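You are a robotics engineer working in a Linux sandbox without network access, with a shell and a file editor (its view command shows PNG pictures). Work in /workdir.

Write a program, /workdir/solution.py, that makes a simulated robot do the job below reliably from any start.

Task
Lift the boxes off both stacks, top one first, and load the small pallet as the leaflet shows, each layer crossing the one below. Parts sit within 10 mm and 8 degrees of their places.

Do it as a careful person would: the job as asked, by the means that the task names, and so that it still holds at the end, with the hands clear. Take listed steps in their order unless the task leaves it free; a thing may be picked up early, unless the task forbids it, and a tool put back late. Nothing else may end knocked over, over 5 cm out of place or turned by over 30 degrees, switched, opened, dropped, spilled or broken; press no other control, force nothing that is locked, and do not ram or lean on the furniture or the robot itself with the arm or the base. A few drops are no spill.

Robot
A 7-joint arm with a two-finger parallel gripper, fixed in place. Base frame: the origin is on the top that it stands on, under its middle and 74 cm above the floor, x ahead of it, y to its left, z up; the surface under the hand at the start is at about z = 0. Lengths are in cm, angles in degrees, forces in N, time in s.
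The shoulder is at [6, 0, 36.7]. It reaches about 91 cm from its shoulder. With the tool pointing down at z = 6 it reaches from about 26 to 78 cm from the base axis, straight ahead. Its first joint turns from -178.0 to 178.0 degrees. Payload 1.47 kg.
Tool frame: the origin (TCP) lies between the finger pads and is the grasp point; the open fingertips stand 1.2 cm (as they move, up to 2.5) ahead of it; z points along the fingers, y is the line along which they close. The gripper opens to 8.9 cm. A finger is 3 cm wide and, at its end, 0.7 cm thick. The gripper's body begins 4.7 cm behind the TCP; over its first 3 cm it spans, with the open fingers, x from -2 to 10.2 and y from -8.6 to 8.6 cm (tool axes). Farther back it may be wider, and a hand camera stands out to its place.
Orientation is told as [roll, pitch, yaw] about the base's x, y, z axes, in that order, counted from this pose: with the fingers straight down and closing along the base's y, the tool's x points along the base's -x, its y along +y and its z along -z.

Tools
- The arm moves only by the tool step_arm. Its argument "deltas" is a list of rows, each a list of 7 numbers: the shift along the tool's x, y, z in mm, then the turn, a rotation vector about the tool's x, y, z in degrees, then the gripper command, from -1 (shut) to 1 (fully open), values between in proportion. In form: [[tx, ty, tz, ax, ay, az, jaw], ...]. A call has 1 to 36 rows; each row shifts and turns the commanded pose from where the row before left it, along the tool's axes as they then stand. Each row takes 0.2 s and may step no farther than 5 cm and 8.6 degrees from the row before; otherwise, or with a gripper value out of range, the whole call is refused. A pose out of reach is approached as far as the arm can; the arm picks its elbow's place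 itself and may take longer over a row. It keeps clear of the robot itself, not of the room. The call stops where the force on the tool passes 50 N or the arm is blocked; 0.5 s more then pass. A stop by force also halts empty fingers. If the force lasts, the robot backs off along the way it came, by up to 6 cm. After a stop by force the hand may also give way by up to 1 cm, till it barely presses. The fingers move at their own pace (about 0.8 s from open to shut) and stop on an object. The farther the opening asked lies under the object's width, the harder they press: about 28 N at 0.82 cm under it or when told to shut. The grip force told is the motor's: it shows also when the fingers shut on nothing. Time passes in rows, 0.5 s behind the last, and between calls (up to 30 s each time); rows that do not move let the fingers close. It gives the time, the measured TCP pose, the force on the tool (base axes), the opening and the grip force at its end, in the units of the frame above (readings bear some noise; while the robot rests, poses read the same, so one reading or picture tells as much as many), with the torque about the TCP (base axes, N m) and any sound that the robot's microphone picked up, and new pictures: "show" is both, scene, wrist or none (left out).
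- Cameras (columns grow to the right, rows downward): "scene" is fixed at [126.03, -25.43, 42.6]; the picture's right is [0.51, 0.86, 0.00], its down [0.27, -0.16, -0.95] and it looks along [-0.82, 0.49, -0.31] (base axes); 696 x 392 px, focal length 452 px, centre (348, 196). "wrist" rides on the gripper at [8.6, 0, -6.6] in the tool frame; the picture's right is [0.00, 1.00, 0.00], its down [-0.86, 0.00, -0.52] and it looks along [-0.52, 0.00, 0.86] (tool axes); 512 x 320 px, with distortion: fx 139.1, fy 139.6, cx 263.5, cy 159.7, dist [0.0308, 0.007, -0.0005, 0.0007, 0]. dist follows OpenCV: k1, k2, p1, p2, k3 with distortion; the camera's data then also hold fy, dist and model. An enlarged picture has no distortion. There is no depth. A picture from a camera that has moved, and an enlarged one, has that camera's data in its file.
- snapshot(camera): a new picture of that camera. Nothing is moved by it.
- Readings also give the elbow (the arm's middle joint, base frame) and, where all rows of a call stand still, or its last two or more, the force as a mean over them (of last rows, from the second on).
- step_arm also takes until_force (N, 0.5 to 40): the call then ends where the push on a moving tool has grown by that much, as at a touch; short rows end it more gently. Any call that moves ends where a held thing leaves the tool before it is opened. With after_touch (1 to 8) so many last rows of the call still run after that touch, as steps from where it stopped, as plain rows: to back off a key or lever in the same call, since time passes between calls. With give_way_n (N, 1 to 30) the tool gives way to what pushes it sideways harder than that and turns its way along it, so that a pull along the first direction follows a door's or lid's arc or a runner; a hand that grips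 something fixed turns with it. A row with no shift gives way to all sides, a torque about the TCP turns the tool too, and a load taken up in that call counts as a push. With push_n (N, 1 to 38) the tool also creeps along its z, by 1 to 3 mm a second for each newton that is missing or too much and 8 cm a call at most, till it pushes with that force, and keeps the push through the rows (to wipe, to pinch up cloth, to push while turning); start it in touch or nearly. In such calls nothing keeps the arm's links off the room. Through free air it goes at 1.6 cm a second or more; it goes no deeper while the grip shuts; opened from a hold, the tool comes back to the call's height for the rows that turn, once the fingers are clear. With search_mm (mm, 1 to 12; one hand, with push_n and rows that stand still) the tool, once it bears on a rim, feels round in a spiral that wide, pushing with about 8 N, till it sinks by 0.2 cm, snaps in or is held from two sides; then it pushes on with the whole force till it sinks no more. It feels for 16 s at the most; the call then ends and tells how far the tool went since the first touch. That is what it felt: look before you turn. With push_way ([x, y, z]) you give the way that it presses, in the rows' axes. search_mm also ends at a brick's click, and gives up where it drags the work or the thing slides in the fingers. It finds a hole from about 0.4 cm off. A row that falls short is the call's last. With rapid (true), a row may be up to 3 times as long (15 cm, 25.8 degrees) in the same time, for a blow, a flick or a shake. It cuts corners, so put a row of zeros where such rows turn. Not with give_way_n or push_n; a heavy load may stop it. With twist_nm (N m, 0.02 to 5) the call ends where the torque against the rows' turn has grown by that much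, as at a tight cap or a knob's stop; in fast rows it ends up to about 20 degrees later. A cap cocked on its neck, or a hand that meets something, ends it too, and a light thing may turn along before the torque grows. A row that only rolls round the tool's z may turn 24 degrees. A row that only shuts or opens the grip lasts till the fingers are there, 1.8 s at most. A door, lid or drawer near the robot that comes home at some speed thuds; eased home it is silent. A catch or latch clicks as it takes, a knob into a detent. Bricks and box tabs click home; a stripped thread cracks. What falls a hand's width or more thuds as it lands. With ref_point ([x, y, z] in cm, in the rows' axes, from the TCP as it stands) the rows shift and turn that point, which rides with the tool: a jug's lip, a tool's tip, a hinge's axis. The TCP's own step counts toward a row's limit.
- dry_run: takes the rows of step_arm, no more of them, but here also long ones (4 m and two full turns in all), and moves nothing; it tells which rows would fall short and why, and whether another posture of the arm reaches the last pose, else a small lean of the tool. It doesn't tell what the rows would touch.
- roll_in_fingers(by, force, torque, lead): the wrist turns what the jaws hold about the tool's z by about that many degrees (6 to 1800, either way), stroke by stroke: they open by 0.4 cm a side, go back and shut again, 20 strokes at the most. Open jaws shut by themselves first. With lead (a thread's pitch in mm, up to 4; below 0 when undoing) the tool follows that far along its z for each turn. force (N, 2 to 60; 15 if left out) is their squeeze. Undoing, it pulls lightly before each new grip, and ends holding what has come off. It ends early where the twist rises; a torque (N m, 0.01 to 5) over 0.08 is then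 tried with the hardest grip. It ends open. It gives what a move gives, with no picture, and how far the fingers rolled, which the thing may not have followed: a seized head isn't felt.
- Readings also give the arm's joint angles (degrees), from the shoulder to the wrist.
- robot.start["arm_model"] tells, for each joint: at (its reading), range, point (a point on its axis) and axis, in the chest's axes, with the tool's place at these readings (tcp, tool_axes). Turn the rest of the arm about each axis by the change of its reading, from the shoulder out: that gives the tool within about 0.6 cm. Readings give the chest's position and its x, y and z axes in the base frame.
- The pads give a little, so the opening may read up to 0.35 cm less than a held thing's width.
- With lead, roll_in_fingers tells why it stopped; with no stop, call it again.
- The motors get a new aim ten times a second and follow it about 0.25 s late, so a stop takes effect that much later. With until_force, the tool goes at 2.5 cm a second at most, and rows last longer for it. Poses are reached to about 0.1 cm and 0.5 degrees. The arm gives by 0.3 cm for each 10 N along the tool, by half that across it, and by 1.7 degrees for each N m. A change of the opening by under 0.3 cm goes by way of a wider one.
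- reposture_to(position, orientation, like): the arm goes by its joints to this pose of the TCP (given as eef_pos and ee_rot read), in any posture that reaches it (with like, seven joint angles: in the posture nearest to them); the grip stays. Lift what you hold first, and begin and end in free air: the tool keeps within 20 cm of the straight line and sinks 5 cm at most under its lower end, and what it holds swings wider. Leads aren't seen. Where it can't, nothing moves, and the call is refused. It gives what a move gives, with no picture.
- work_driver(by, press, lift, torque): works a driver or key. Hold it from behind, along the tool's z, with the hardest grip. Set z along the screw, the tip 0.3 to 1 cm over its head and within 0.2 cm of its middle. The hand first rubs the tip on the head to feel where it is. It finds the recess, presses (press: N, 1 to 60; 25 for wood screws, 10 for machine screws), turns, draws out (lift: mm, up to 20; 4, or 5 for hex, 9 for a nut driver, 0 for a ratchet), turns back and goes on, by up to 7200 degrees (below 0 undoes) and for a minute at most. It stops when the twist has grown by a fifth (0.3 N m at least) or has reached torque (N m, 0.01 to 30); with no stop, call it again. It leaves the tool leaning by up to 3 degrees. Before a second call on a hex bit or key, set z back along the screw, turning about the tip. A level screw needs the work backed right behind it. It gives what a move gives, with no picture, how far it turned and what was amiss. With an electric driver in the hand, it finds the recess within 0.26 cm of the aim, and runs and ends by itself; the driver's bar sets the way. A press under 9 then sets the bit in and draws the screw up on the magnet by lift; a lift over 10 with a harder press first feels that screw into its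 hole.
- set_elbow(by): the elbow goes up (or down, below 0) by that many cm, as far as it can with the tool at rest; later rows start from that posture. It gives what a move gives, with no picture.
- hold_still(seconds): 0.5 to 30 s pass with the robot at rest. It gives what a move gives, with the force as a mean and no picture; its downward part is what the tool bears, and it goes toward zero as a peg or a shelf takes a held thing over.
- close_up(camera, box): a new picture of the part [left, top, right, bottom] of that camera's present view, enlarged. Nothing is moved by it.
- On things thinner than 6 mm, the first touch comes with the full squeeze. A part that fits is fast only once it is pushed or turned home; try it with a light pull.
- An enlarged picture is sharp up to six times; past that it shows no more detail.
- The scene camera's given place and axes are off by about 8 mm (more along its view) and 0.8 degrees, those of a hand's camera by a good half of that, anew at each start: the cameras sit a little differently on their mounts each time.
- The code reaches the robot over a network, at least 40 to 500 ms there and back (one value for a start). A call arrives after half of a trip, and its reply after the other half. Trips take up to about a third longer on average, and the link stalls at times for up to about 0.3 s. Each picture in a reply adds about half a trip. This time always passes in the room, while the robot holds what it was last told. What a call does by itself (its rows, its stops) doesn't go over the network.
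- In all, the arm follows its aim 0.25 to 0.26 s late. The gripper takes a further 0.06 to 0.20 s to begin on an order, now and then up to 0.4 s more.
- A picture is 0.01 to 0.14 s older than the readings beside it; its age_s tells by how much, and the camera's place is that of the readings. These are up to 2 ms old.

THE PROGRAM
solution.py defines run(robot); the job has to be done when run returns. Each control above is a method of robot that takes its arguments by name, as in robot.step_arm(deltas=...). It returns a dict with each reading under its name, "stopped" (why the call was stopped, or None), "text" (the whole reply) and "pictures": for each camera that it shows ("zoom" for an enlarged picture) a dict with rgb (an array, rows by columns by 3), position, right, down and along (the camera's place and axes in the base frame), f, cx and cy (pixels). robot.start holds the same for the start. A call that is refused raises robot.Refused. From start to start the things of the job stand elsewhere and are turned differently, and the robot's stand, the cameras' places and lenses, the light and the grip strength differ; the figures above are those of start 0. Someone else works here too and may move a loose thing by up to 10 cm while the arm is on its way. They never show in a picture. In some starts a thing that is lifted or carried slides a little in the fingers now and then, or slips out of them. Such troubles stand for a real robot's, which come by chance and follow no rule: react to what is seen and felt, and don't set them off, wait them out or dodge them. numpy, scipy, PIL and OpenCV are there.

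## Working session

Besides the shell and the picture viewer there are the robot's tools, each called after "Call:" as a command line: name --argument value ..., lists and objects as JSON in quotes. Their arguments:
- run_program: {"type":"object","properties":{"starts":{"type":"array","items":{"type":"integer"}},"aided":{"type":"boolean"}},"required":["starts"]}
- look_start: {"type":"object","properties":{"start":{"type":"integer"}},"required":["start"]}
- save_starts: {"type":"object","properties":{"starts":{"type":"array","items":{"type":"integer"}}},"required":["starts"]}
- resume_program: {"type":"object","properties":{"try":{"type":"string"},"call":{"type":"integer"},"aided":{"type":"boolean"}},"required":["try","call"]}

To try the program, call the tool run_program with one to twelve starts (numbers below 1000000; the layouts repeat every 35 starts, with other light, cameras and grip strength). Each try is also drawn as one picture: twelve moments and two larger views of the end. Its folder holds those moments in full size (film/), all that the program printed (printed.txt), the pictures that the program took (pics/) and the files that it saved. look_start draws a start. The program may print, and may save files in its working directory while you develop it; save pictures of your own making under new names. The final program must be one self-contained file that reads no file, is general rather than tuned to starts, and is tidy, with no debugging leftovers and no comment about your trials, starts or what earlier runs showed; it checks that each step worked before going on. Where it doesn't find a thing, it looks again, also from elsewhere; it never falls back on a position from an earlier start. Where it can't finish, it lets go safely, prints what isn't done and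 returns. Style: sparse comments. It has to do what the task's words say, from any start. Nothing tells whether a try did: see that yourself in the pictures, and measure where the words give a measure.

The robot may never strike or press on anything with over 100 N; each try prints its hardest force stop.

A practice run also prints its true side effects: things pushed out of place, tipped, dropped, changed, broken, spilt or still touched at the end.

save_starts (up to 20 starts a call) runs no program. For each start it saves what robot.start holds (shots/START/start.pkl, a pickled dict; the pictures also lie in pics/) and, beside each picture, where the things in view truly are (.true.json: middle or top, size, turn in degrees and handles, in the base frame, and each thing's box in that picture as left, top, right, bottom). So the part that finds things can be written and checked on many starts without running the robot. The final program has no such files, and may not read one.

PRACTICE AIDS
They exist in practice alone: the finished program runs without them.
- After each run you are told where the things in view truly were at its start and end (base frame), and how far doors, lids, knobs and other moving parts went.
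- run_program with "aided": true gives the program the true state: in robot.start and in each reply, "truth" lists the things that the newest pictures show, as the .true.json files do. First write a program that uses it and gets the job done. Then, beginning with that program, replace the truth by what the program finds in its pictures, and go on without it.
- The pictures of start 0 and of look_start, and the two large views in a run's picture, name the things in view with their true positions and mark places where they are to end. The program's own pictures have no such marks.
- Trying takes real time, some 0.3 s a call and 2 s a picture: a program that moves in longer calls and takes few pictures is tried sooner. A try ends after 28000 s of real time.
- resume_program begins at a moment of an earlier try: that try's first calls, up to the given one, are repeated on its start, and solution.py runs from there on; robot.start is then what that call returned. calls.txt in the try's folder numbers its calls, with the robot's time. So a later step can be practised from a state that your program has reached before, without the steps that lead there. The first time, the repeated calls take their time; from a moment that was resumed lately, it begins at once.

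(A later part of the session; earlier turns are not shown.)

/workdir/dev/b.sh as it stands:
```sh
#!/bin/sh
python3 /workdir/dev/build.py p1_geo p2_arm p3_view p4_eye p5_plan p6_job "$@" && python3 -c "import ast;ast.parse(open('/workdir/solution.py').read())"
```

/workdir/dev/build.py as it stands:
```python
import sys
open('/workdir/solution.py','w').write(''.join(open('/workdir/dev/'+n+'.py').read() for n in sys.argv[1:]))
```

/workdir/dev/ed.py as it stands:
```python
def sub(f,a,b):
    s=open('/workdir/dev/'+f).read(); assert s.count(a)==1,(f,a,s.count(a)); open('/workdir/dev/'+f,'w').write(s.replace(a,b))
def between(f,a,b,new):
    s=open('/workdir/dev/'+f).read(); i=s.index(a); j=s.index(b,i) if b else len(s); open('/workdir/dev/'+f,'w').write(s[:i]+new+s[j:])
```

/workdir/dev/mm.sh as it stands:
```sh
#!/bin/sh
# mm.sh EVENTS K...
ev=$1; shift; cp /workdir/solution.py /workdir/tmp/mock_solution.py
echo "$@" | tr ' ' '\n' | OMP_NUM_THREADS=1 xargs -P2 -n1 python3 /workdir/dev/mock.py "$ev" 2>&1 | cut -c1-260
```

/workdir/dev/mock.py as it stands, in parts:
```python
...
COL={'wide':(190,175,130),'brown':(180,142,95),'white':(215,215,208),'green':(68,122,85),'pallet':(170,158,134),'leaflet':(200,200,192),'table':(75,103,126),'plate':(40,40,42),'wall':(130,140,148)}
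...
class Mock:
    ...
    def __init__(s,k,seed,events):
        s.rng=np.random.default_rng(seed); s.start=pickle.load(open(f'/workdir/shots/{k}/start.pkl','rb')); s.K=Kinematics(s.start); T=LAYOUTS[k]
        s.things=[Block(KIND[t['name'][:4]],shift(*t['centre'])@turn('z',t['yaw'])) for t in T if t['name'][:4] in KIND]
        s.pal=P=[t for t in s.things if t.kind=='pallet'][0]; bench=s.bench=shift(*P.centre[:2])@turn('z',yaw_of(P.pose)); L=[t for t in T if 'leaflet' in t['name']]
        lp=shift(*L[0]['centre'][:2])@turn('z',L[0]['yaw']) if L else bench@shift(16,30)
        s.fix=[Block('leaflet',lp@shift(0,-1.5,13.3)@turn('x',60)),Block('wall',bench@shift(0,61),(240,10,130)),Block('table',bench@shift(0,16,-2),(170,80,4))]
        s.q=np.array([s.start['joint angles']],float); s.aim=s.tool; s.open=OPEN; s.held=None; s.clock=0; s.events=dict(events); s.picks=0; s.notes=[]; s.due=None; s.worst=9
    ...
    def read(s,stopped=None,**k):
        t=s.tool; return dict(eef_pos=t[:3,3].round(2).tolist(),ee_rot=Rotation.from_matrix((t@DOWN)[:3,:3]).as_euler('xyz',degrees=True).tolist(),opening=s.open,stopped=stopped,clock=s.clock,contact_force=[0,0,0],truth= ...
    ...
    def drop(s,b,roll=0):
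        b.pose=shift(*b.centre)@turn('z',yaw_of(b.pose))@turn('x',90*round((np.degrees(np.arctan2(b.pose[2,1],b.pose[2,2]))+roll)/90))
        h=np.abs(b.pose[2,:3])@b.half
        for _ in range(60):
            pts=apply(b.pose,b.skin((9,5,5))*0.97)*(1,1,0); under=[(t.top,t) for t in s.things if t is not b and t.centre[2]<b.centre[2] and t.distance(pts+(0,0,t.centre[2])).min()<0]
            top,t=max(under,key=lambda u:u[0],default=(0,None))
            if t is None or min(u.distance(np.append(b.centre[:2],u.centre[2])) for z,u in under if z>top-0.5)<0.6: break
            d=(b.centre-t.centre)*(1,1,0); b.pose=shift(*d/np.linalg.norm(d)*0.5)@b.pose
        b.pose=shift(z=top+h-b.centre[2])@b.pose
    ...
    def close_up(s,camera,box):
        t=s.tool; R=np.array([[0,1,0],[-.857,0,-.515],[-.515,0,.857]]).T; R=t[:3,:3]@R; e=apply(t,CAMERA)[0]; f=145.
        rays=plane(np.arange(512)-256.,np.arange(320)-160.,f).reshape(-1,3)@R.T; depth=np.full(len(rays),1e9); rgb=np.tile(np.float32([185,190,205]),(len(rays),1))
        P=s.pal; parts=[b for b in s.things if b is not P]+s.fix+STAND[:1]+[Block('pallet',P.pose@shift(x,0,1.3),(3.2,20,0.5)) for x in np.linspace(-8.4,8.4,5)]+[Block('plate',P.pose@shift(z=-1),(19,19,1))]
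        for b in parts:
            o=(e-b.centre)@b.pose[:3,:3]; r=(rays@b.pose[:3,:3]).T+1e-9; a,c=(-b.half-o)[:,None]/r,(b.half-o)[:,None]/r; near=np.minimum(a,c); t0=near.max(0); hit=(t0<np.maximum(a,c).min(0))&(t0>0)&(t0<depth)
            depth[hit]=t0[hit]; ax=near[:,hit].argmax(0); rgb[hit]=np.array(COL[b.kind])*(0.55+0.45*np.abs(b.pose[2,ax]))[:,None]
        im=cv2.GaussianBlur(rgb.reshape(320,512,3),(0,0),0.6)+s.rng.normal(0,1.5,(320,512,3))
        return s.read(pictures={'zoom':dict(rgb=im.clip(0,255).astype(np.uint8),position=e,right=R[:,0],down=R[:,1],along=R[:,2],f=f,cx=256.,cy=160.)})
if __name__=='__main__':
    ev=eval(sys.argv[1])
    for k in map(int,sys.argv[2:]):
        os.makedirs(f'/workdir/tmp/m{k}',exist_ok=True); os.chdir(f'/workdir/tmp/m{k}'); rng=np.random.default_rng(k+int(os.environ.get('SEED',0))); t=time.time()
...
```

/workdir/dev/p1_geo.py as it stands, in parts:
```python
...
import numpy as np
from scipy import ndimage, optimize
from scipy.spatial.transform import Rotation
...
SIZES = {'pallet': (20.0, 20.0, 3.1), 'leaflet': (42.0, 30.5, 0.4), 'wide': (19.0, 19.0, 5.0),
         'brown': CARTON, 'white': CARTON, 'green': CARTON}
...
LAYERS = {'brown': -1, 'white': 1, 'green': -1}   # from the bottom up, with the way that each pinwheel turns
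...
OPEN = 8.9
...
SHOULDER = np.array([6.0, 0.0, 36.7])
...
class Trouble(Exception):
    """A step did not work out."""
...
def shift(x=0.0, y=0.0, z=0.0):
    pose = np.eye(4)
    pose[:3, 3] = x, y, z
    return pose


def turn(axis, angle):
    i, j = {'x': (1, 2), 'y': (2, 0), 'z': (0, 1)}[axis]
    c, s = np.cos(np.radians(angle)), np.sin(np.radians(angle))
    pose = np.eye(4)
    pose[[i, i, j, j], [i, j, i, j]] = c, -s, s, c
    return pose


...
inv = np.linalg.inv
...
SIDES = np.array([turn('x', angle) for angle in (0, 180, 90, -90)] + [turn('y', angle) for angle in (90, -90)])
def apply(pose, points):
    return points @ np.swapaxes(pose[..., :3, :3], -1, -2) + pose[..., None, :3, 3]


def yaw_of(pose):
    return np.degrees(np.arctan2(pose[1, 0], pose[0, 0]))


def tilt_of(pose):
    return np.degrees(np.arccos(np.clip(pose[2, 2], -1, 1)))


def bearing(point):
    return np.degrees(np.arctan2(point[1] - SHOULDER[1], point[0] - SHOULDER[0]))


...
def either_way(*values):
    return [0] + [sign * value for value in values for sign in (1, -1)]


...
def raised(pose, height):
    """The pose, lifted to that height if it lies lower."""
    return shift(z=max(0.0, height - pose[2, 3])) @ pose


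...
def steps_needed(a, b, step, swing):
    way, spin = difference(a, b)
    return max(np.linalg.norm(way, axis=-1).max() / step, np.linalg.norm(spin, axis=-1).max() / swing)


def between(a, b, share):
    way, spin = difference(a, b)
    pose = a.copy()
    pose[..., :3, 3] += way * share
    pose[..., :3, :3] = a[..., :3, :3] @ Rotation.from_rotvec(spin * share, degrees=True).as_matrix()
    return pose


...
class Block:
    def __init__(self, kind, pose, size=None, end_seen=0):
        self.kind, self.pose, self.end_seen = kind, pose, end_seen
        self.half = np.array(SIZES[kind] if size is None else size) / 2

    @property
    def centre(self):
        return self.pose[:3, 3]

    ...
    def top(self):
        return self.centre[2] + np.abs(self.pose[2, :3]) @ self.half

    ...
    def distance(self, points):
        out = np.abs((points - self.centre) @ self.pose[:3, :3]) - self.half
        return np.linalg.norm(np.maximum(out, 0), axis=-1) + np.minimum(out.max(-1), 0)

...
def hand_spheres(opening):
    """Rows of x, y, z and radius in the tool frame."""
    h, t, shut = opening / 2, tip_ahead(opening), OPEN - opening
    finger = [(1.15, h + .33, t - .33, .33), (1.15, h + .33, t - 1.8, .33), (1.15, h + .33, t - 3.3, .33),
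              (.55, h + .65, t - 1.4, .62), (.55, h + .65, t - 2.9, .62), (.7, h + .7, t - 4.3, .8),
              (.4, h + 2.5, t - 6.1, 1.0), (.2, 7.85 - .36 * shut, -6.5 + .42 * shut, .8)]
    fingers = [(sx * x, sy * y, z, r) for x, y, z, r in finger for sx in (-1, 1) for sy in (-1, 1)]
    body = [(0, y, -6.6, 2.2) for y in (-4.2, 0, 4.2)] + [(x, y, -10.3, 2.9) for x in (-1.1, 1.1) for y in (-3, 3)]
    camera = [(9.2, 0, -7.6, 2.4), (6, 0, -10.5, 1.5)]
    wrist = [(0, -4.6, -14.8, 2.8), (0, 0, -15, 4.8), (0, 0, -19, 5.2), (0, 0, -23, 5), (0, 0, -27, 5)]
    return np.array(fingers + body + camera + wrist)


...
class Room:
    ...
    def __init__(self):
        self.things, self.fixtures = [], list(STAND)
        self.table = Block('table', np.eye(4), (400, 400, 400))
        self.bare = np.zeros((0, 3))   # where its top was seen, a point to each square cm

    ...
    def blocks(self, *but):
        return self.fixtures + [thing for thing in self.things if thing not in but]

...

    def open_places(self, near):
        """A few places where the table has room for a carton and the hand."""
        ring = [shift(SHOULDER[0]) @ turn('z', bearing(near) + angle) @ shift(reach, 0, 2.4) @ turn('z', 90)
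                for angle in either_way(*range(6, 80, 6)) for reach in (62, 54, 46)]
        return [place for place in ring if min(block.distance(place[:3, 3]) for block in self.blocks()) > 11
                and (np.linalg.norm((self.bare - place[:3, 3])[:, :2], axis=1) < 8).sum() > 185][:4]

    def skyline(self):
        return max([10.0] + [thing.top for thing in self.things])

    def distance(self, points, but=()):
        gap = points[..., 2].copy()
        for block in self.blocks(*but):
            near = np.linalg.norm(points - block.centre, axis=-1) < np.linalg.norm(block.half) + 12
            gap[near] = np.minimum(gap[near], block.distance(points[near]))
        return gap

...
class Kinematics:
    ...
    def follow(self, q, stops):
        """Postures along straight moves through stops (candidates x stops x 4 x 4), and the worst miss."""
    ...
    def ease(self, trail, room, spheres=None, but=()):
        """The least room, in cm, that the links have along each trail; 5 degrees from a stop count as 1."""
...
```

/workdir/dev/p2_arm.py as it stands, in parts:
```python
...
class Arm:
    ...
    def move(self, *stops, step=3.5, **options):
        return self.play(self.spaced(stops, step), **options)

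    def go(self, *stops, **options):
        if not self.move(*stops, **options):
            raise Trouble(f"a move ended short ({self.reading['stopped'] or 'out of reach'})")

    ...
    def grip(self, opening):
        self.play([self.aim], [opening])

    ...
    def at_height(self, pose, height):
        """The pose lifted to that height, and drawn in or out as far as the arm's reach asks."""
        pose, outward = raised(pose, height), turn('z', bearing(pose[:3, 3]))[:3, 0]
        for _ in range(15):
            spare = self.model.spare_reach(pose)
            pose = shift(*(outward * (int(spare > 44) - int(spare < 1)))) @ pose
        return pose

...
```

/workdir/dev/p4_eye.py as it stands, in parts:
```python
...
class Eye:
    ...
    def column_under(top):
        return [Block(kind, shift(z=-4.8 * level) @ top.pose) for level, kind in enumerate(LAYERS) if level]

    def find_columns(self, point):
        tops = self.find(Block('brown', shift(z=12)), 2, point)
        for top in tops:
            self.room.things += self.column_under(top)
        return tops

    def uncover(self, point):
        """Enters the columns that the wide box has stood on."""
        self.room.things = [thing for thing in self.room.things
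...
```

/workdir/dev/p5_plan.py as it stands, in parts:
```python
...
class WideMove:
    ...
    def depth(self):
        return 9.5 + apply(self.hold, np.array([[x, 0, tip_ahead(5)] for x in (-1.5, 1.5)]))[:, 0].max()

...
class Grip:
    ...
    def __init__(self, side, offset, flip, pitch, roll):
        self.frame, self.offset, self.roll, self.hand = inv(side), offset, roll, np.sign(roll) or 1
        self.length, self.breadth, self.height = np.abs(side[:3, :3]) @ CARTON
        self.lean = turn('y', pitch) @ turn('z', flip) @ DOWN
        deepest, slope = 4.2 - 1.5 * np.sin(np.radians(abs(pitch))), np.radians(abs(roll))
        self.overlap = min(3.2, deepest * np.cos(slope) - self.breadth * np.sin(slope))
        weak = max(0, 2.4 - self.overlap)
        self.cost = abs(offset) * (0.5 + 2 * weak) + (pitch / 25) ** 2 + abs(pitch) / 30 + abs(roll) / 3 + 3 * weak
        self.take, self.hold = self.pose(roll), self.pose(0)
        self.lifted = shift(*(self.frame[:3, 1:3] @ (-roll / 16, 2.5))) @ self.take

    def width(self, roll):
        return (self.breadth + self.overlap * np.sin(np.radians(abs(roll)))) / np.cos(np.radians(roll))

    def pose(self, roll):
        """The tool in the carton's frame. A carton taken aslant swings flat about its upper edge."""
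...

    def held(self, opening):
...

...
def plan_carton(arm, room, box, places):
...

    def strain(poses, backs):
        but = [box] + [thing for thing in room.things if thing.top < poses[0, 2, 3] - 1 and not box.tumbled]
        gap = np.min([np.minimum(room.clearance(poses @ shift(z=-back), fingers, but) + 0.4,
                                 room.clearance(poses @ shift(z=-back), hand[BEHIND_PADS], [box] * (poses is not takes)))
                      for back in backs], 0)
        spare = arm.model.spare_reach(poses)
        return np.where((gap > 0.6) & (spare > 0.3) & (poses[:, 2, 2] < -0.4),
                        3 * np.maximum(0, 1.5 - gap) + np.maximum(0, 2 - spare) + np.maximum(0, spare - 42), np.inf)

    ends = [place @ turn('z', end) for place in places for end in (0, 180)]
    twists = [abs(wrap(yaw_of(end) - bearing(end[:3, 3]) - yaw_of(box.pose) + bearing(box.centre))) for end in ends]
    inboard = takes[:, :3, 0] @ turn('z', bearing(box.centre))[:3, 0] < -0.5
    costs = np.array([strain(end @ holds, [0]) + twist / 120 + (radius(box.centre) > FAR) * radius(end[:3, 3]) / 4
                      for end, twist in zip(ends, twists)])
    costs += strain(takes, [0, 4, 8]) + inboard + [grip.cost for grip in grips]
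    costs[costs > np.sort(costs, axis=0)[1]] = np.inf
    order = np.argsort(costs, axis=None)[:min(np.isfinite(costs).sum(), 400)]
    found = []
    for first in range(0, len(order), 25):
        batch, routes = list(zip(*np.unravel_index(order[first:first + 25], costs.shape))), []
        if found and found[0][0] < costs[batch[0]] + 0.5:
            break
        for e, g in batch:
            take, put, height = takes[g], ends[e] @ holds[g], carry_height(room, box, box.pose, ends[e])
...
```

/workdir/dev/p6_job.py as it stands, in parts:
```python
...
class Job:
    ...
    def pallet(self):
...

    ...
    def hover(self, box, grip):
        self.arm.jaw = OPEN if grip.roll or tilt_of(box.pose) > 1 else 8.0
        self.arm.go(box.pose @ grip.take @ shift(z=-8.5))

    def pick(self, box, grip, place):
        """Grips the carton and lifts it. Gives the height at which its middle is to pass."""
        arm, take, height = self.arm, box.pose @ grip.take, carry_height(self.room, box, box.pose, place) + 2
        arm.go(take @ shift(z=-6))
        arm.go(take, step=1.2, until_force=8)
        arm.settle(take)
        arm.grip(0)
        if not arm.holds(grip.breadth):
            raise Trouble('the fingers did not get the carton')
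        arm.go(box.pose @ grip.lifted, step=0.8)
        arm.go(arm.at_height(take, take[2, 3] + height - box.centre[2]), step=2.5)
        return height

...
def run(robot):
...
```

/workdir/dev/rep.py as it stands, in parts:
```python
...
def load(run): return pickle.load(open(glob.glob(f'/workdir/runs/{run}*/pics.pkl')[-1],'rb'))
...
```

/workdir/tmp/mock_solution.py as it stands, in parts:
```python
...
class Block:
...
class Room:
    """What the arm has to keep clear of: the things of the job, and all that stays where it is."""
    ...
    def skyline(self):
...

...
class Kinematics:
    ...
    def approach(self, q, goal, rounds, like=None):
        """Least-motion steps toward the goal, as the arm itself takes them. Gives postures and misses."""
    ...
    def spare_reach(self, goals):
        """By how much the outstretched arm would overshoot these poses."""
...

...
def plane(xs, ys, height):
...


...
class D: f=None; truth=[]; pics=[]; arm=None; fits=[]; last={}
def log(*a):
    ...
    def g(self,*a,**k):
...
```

View /workdir/tmp/s.png

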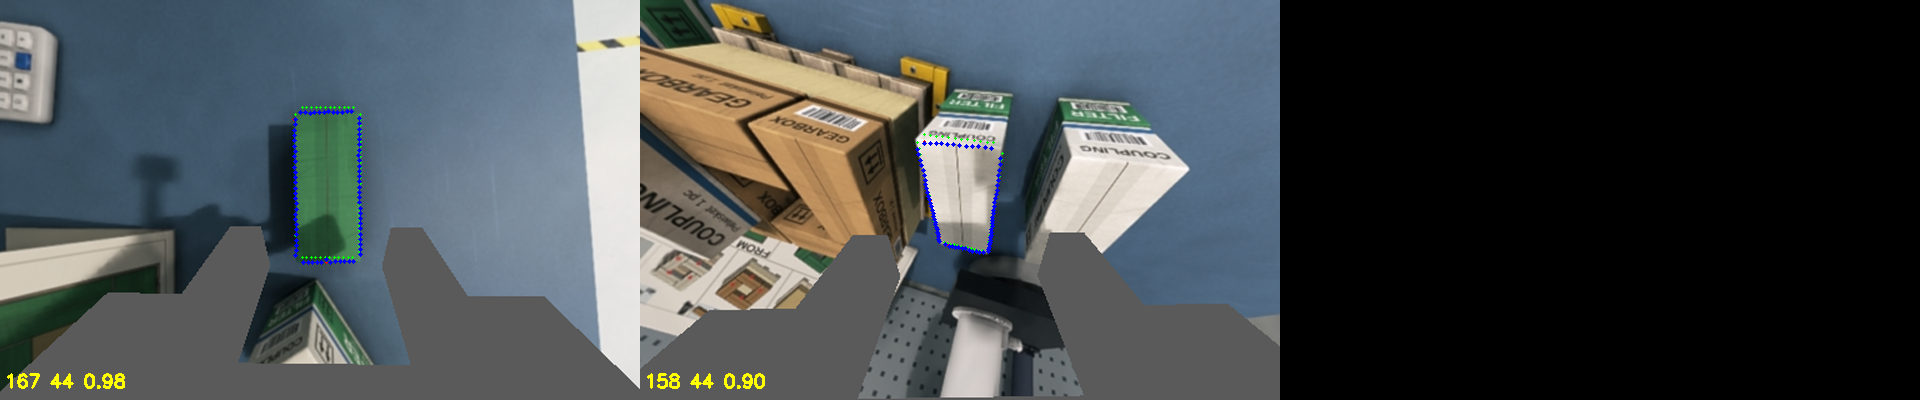

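```bash
cd /workdir/dev; python3 - <<'E'
from ed import *
sub('p1_geo.py','''    return np.array(fingers + body + camera + wrist)''','''    ridge = [(-4, y, -9.6, 1.2) for y in (-2, 0, 2)]
    return np.array(fingers + body + camera + ridge + wrist)''')
sub('p1_geo.py','''        self.half = np.array(SIZES[kind] if size is None else size) / 2
''','''        self.half = np.array(SIZES[kind] if size is None else size) / 2
        self.balked = []   # the slants at which the hand met something on its way to this box
''')
sub('p5_plan.py','''        self.take, self.hold = self.pose(roll), self.pose(0)
''','''        self.slant, self.opening = (pitch, roll), np.clip(self.width(roll) + 1.7, 8.0, OPEN)
        self.take, self.hold = self.pose(roll), self.pose(0)
''')
sub('p5_plan.py','''    def strain(poses, backs):
''','''    def strain(poses, backs, wider=0.0):
''')
sub('p5_plan.py','''fingers, but) + 0.4,''','''fingers, but) + 0.4 - wider,''')
sub('p5_plan.py','''    costs += strain(takes, [0, 4, 8]) + inboard + [grip.cost for grip in grips]
''','''    costs += strain(takes, [0, 4, 8], np.array([grip.opening / 2 - 4 for grip in grips]))
    costs += [grip.cost + 3 * box.balked.count(grip.slant) for grip in grips] + inboard
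''')
sub('p6_job.py','''self.arm.jaw = OPEN if grip.roll or tilt_of(box.pose) > 1 else 8.0''','''self.arm.jaw = OPEN if tilt_of(box.pose) > 1 else grip.opening''')
sub('p6_job.py','''        arm.go(take, step=1.2, until_force=8)
''','''        if not arm.move(take, step=1.2, until_force=8):
            box.balked.append(grip.slant)
            raise Trouble('the hand met something on its way to a carton')
''')
E
cat > x_drop.py <<'E'


# DEV: lays some cartons down tumbled, to practise the righting
_pick=Job.pick
SCEN={}
def pick(self,box,grip,place):
    h=_pick(self,box,grip,place); arm=self.arm
    if box.tumbled or getattr(box,'done',0): return h
    box.done=1; self.n=getattr(self,'n',0)+1
    seed=int(abs(arm.robot.start['eef_pos'][0]*100)); rng=np.random.default_rng(seed+self.n)
    if self.n not in (1+seed%4,5+seed//4%4,9+seed//16%4): return h
    spots=self.room.open_places(box.centre)
    if not spots: log('no spot'); return h
    mode=rng.choice(['side','side','end','high'])
    spot=spots[0]@turn('z',rng.uniform(-60,60)); hold=grip.held(arm.opening); found=None
    if mode=='high':   # beside the load
        d=(box.centre-self.pallet.centre)*(1,1,0); spot=shift(*(self.pallet.centre*(1,1,0)+d/np.linalg.norm(d)*rng.uniform(9,14)),)@shift(z=h-3)@turn('z',yaw_of(box.pose))
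        cands=[spot@hold]
    else:
        cands=[shift(z=6 if mode=='side' else 7)@spot@turn('z',z)@(turn('x',s*58) if mode=='side' else turn('y',s*72))@hold for z in (0,90,180,270) for s in (1,-1)]
    for c in sorted(cands,key=lambda c:steps_needed(arm.aim,c,99,1)):
        route=[raised(arm.aim,30),raised(c,32),c]; tr,miss=arm.model.follow(arm.joints,np.array([route]))
        if miss[0]<0.2 and arm.model.ease(tr,self.room,hand_spheres(6),[box])[0]>0.7: found=route; break
    if found is None: log('no drop route',mode); return h
    arm.go(*found,step=2.5); arm.grip(OPEN); arm.go(raised(arm.aim@shift(z=-5),24),step=2); arm.grip(0); log('DROPPED',mode,box.kind,c[:3,3])
    box.pose=shift(*c[:2,3],box.centre[2])@turn('z',yaw_of(box.pose))
    raise Trouble('dropped for practice')
Job.pick=pick
E
./b.sh x_dev; python3 - <<'E'
import subprocess
print(subprocess.run('cd /workdir/dev; ./mm.sh "{}" 27 18 3 7 9 24',shell=True,capture_output=True,text=True).stdout)
E
```

```text
18 80s worst 0.46 troubles 0 push 1 []
27 85s worst 0.43 troubles 0 push 0 []
3 79s worst 0.20 troubles 0 push 1 []
7 82s worst 0.56 troubles 0 push 3 []
9 73s worst 0.25 troubles 0 push 0 []
24 75s worst 0.33 troubles 0 push 0 []
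```

```bash
cd /workdir/dev; ./b.sh x_dev x_drop; ./mm.sh "{}" 0 1; grep -h "DROPPED\|no drop\|no spot\|Trace\|Error" ../tmp/m0/log.txt ../tmp/m1/log.txt
```

```text
Still running in the background as job /tmp/bash_jobs.1000/7e7bb0b6baa1 (pid 5957).
```

```bash
cd /workdir/tmp; grep -v "scan<\|confirm<\|face<" m0/log.txt | cut -c1-190 | tail -32; echo; grep -v "scan<\|confirm<\|face<" m1/log.txt | cut -c1-190 | tail -22
```

```text
605 let_go 
608 recover 
624     hunt brown pic [96, 97, 98, 99, 100] span 26 score 0.96 [15.58 53.13  2.79] up [ 0.  1. -0.] err 0.04 [-0.03 -0.02 -0.01] yaw -0.2 tilt 90/90
624     hunt brown pic [96, 97, 98, 99, 100] span 4 score 0.96 [15.64 53.17  2.85] up [ 0. -1. -0.] err 0.06 [0.04 0.02 0.05] yaw -0.1 tilt 90/90
624 inspect 
631 turn_carton 
651 recover 
665     hunt brown pic [103, 104, 105, 106, 107] span 26 score 0.99 [-0.21 45.55  2.89] up [-0.01 -1.    0.  ] err 0.10 [ 0.02 -0.03  0.09] yaw -0.3 tilt 90/90
665     hunt brown pic [103, 104, 105, 106, 107] span 4 score 0.99 [-0.24 45.52  2.84] up [-0. -1.  0.] err 0.07 [-0.01 -0.06  0.04] yaw -0.1 tilt 90/90
668 turn_carton 
689 recover 
703     hunt brown pic [108, 109, 110, 111, 112] span 26 score 0.99 [21.03 51.83  2.83] up [ 0.   -1.    0.01] err 0.05 [ 0.01 -0.03  0.03] yaw -0.3 tilt 90/90
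703     hunt brown pic [108, 109, 110, 111, 112] span 4 score 0.99 [21.   51.82  2.84] up [-0.01  1.    0.  ] err 0.07 [-0.02 -0.05  0.04] yaw -0.4 tilt 90/90
706 turn_carton 
725 recover 
742     hunt brown pic [113, 114, 115, 116, 117] span 26 score 0.99 [-1.45 53.46  2.82] up [-0. -1.  0.] err 0.05 [-0.03 -0.03  0.02] yaw 0.3 tilt 90/90
742     hunt brown pic [113, 114, 115, 116, 117] span 4 score 0.99 [-1.4  53.47  2.85] up [-0. -1. -0.] err 0.05 [ 0.01 -0.02  0.05] yaw 0.0 tilt 90/90
744 turn_carton 
766 recover 
782     hunt brown pic [118, 119, 120, 121, 122] span 26 score 0.99 [20.95 51.85  2.83] up [-0. -1. -0.] err 0.06 [ 0.   -0.05  0.03] yaw -0.3 tilt 90/90
782     hunt brown pic [118, 119, 120, 121, 122] span 4 score 0.99 [20.95 51.83  2.84] up [ 0.  1. -0.] err 0.07 [ 0.01 -0.06  0.04] yaw 0.2 tilt 90/90
785 turn_carton 
804 recover 
821     hunt brown pic [123, 124, 125, 126, 127] span 26 score 0.99 [-1.44 53.47  2.86] up [-0.01  1.    0.  ] err 0.07 [ 0.03 -0.01  0.06] yaw 0.1 tilt 90/90
821     hunt brown pic [123, 124, 125, 126, 127] span 4 score 0.99 [-1.43 53.45  2.81] up [ 0. -1. -0.] err 0.05 [ 0.04 -0.03  0.01] yaw -0.2 tilt 90/90
823 turn_carton 
845 recover 
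862     hunt brown pic [128, 129, 130, 131, 132] span 26 score 0.99 [20.97 51.85  2.83] up [ 0. -1. -0.] err 0.05 [ 0.02 -0.04  0.03] yaw -0.3 tilt 90/90
862     hunt brown pic [128, 129, 130, 131, 132] span 4 score 0.99 [20.97 51.82  2.82] up [-0.  1.  0.] err 0.07 [ 0.01 -0.07  0.02] yaw -0.1 tilt 90/90
864 turn_carton 
884 recover 
900     hunt brown pic [133, 134, 135, 136, 137] span 26 score 0.99 [-1.45 53.49  2.81] up [ 0.  1. -0.] err 0.03 [-0.02 -0.    0.01] yaw 0.1 tilt 90/90

87 carry_carton brown [ 12.11 -38.59  12.  ] o0 R0 p-0 -> [ 25.25 -31.05] q [-81  -5   0 142   0  43  14]
108 carry_carton brown [ 56.09 -22.4   12.  ] o0 R0 p-0 -> [ 38.75 -24.94] q [-24  22   0 107   0  51  19]
115 no spot
128 carry_carton brown [ 53.5 -40.5  12. ] o-1.8 R0 p-0 -> [ 28.95 -21.25] q [-41  39   0  79   0  62  20]
149 carry_carton brown [  2.79 -37.9   12.  ] o1.8 R0 p-0 -> [ 35.05 -34.75] q [-95 -11   0 148   0  43  -1]
169 inspect 
176 load_layer 
179 carry_carton white [ 12.11 -38.59   7.2 ] o0 R0 p-0 -> [ 25.25 -24.95] q [-81   1   0 145   0  34  14]
199 carry_carton white [ 56.08 -22.38   7.2 ] o0 R0 p-0 -> [ 38.75 -31.04] q [-24  22   0 107   0  51  19]
219 carry_carton white [ 53.5  -40.46   7.2 ] o1.8 R0 p-0 -> [ 35.05 -21.25] q [-40  33   0  91   0  57  21]
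242 carry_carton white [  2.79 -37.9    7.2 ] o-1.8 R0 p-0 -> [ 28.95 -34.75] q [-95  -4   0 141   0  43  -1]
260       stop:  [-28.85, -42.25, 23.6] goal [-30.4  -43.39  24.  ] F [0, 0, 0] o 8.9 
260 !! TROUBLE a move ended short (out of reach) |  [-28.85, -42.25, 23.6] o 8.9 F [0, 0, 0] 
260 let_go 
262       stop:  [-30.61, -39.16, 24.61] goal [-34.47 -41.39  25.5 ] F [0, 0, 0] o 8.9 
263 recover 
263 !! TROUBLE a white box was not found |  [-30.61, -39.14, 24.61] o 8.9 F [0, 0, 0] 
263 let_go 
265       stop:  [-31.99, -36.3, 25.38] goal [-36.21 -38.32  26.58] F [0, 0, 0] o 8.9 
267       stop:  [-31.58, -35.49, 35.16] goal [-30.54 -34.92  36.  ] F [0, 0, 0] o 8.9 
267 VERDICT pallet [0. 0.] w 0.44/0 | b 0.18/0 0.16/0 0.16/0 0.20/0 | w 0.17/0 0.18/0 10.31/90 0.20/0 | g 41.71/85 32.80/5 36.65/60 35.30/47
267 END cpu 92 pics 53 ['white', 'green'] mount [-0.01  0.01 -0.  ] [0.   0.01 0.01] cast [-0.  0.] [('leaflet', array([53.28,  1.67, 13.3 ]), array([42. , 30.5,  0.4])), ('wall', array([32.
```

```bash
kill -- -$(cat /tmp/bash_jobs.1000/7e7bb0b6baa1/pid); cd /workdir/dev; python3 - <<'E'
from ed import *
sub('mock.py',"""b.pose=shift(*b.centre)@turn('z',yaw_of(b.pose))@turn('x',90*round((np.degrees(np.arctan2(b.pose[2,1],b.pose[2,2]))+roll)/90))""",
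"""b.pose=b.pose@turn('x',roll); side=SIDES[(SIDES[:,2,:3]@b.pose[2,:3]).argmax()]; b.pose=shift(*b.centre)@turn('z',yaw_of(b.pose@inv(side)))@side""")
sub('mock.py',"bench@shift(0,16,-2),(170,80,4))","bench@shift(-2,16,-2),(140,80,4))")
sub('mock.py',"""            depth[hit]=t0[hit]; ax=near[:,hit].argmax(0); rgb[hit]=np.array(COL[b.kind])*(0.55+0.45*np.abs(b.pose[2,ax]))[:,None]
""","""            depth[hit]=t0[hit]; ax=near[:,hit].argmax(0); rgb[hit]=np.array(COL[b.kind])*(0.55+0.45*np.abs(b.pose[2,ax]))[:,None]
            if b.kind in LAYERS:
                p=o[:,None]+r[:,hit]*t0[hit]; along=np.where(ax==0,p[1],p[0]); half=np.where(ax==0,2.8,6.5); c=rgb[hit]
                c[(ax<2)&(np.abs(p[2]+1.83)<0.24)]=(230,230,230) if b.kind=='green' else (50,60,110)
                c[(ax<2)&(np.abs(p[2]-0.5)<0.6)&(np.abs(along)<half*.75)&(along%0.7<0.25)]=(230,230,230) if b.kind=='green' else (30,30,30); rgb[hit]=c
""")
sub('p1_geo.py','from scipy import ndimage, optimize','from scipy import ndimage, optimize, spatial')
sub('p1_geo.py',"self.bare = np.zeros((0, 3))   # where its top was seen, a point to each square cm","self.bare = np.zeros((0, 3))   # points of its top that hold nothing but things of the job")
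between('p1_geo.py','    def open_places','    def skyline','''    def open_places(self, box):
        """A few places near this carton where the table has room for it and for the hand."""
        ring = [shift(SHOULDER[0]) @ turn('z', bearing(box.centre) + angle) @ shift(reach, 0, 2.4) @ turn('z', 90)
                for angle in either_way(*range(5, 100, 5)) for reach in (62, 54, 46, 38)]
        spots, disc = np.array(ring)[:, :3, 3], [turn('z', angle)[:3, 0] * r for angle in range(0, 360, 20) for r in (3, 8)]
        bare = spatial.KDTree(self.bare[:, :2]).query((spots[:, None] + disc)[..., :2])[0].max(1) < 1.5
        gaps = np.min([block.distance(spots) for block in self.blocks(box)], 0)
        return [ring[i] for i in np.argsort(gaps < 12, kind='stable') if bare[i] and gaps[i] > 8.5][:6]

''')
sub('p5_plan.py','room.open_places(box.centre)','room.open_places(box)')
sub('x_drop.py','open_places(box.centre)','open_places(box)')
sub('p4_eye.py','''            self.room.things += self.column_under(top)
        return tops
''','''            self.room.things += self.column_under(top)
            foot = apply(top.pose, plane(np.arange(-9, 10), np.arange(-5, 6), -top.centre[2]))
            self.room.bare = np.vstack([self.room.bare, *foot])
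        return tops
''')
E
./b.sh x_dev x_drop; timeout 560 ./mm.sh "{}" 0 1; for k in 0 1; do grep -h "DROPPED\|no drop\|no spot\|Trace\|Error\|!!\|turn_carton\|span 4" ../tmp/m$k/log.txt | cut -c1-170; done
```

```text
Stopped: a white box was not found. Not done: loading the white, green boxes.
1 90s worst 41.71 troubles 2 push 0 []
0 300s worst 0.37 troubles 3 push 1 []
179 DROPPED side brown [37.72 43.73  9.23]
179 !! TROUBLE dropped for practice |  [39.62, 39.67, 24.0] o 0.0 F [0, 0, 0] 
201     hunt brown pic [39, 40, 41, 42, 43] span 4 score 0.76 [35.08 45.2   3.13] up [0.04 1.   0.03] err 0.34 [0.02 0.06 0.33] yaw -0.6 tilt 88/90
209 turn_carton 
242     hunt brown pic [46, 47, 48, 49, 50] span 4 score 0.80 [31.1  38.45  6.59] up [-1.   -0.01 -0.02] err 0.13 [-0.07 -0.05  0.09] yaw 41.9 tilt 91/90
245 turn_carton 
327 DROPPED end white [32.83 45.43 10.57]
327 !! TROUBLE dropped for practice |  [28.74, 44.5, 24.0] o 0.0 F [0, 0, 0] 
347     hunt white pic [62, 63, 64, 65, 66] span 4 score 0.76 [33.85 45.58  6.68] up [-1.   -0.01  0.  ] err 0.20 [ 0.02 -0.08  0.18] yaw -85.3 tilt 90/90
350 turn_carton 
566 DROPPED side green [36.44 36.91  9.23]
566 !! TROUBLE dropped for practice |  [33.31, 40.11, 24.0] o 0.0 F [0, 0, 0] 
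586     hunt green pic [102, 103, 104, 105, 106] span 4 score 0.73 [36.8  33.94  2.84] up [ 0. -1. -0.] err 0.06 [-0.03  0.01  0.04] yaw -0.5 tilt 90/90
594 turn_carton 
630     hunt green pic [109, 110, 111, 112, 113] span 4 score 0.75 [33.92 36.63  6.5 ] up [ 1.   -0.01  0.  ] err 0.07 [ 0.06  0.03 -0.  ] yaw 86.4 tilt 90/90
632 turn_carton 
668     hunt green pic [114, 115, 116, 117, 118] span 4 score 0.74 [28.98 30.08  6.51] up [-1.    0.01  0.01] err 0.15 [-0.08 -0.12  0.01] yaw 41.9 tilt 89/90
671 turn_carton 
115 no drop route side
260 !! TROUBLE a move ended short (out of reach) |  [-28.58, -42.13, 23.59] o 8.9 F [0, 0, 0] 
263 !! TROUBLE a white box was not found |  [-30.46, -39.1, 24.49] o 8.9 F [0, 0, 0] 
```

```bash
cd /workdir; cat > tmp/t3.py <<'E'
import sys; sys.argv=['x']
exec(open('/workdir/dev/mock.py').read().split("if __name__")[0])
os.chdir('/workdir/tmp/m1')
_rec=Eye.recover
def rec(self,box):
    if box.kind=='white':
        pickle.dump((self.arm.joints,self.arm.aim,[(b.kind,b.pose,2*b.half) for b in self.room.things],[(b.kind,b.pose,2*b.half) for b in self.room.fixtures],box.pose),open('state.pkl','wb')); raise SystemExit
    _rec(self,box)
Eye.recover=rec
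run(Mock(1,1,{}))
E
OMP_NUM_THREADS=1 python3 tmp/t3.py; cat > tmp/t4.py <<'E'
exec(open('/workdir/dev/rep.py').read().split("if __name__")[0])
q,aim,things,fix,pose=pickle.load(open('/workdir/tmp/m1/state.pkl','rb'))
class R: start=pickle.load(open('/workdir/shots/1/start.pkl','rb'))
room=Room(); room.things=[Block(*b) for b in things]; room.fixtures=[Block(*b) for b in fix]; arm=Arm(R,room); K=arm.model
print(q.round(),K.limits.T,aim,pose[:3,3],K.ease(q[None],room),K.spare_reach(aim))
for extra in (4,10,18,26):
    h=room.skyline()+extra; g=arm.at_height(aim,h); here,miss=K.approach(q,g[None],15); print(h,g[:3,3],here.round(),miss,K.ease(here[None],room,hand_spheres(OPEN)))
E
python3 tmp/t4.py
```

```text
[[-170.   80.   60.   41.    0.  118. -113.]] [[-175. -116. -175.   -3. -175.  -95. -175.]
 [ 175.  118.  175.  181.  175.  178.  175.]] [[  0.32  -0.18   0.93 -30.45]
 [ -0.1   -0.98  -0.15 -39.11]
 [  0.94  -0.04  -0.33  24.49]
 [  0.     0.     0.     1.  ]] [  2.7  -37.71   7.2 ] [-0.1] 0.7828138619129845
21.699999999999996 [-29.77 -38.38  24.49] [[-175.   78.   60.   50.    0.  115. -113.]] [0.] [-0.95]
27.699999999999996 [-29.77 -38.38  27.7 ] [[-175.   76.   61.   49.    2.  116. -111.]] [0.06] [-1.]
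35.699999999999996 [-29.77 -38.38  35.7 ] [[-173.   71.   64.   43.    6.  122. -104.]] [0.] [-0.67]
43.699999999999996 [-28.4  -36.92  43.7 ] [[-175.   64.   64.   46.   14.  125.  -99.]] [1.07] [-1.]
```

```bash
cd /workdir; ls; ls dev; wc -l dev/p*.py; cat dev/b.sh; cat dev/mm.sh
```

```text
dev
pics
runs
shots
solution.py
start0
tmp
b.sh
bak
base0.py
base1.py
build.py
camu.py
ed.py
g.sh
kin0.py
layouts.pkl
layouts.py
mkset.py
mm.sh
mock.py
p1_geo.py
p2_arm.py
p3_view.py
p4_eye.py
p5_plan.py
p6_job.py
rep.py
rep2.py
sheet.py
short.py
survey_prog.py
t_151.py
t_151b.py
t_6.py
t_cal.py
t_cart.py
t_conf.py
t_face.py
t_free.py
t_hand.py
t_hand2.py
t_hand3.py
t_hand4.py
t_hand5.py
t_hunt.py
t_hunt2.py
t_map.py
t_pal.py
t_plan.py
t_slide.py
t_sup.py
t_tint.py
t_vis.py
t_wide.py
truthroom.py
x_cart.py
x_cart_run.py
x_common.py
x_dev.py
x_drop.py
x_layouts.py
x_wide.py
x_wide_run.py
  303 dev/p1_geo.py
  142 dev/p2_arm.py
  300 dev/p3_view.py
  221 dev/p4_eye.py
  249 dev/p5_plan.py
  273 dev/p6_job.py
 1488 total
#!/bin/sh
python3 /workdir/dev/build.py p1_geo p2_arm p3_view p4_eye p5_plan p6_job "$@" && python3 -c "import ast;ast.parse(open('/workdir/solution.py').read())"
#!/bin/sh
# mm.sh EVENTS K...
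ev=$1; shift; cp /workdir/solution.py /workdir/tmp/mock_solution.py
echo "$@" | tr ' ' '\n' | OMP_NUM_THREADS=1 xargs -P2 -n1 python3 /workdir/dev/mock.py "$ev" 2>&1 | cut -c1-260
```

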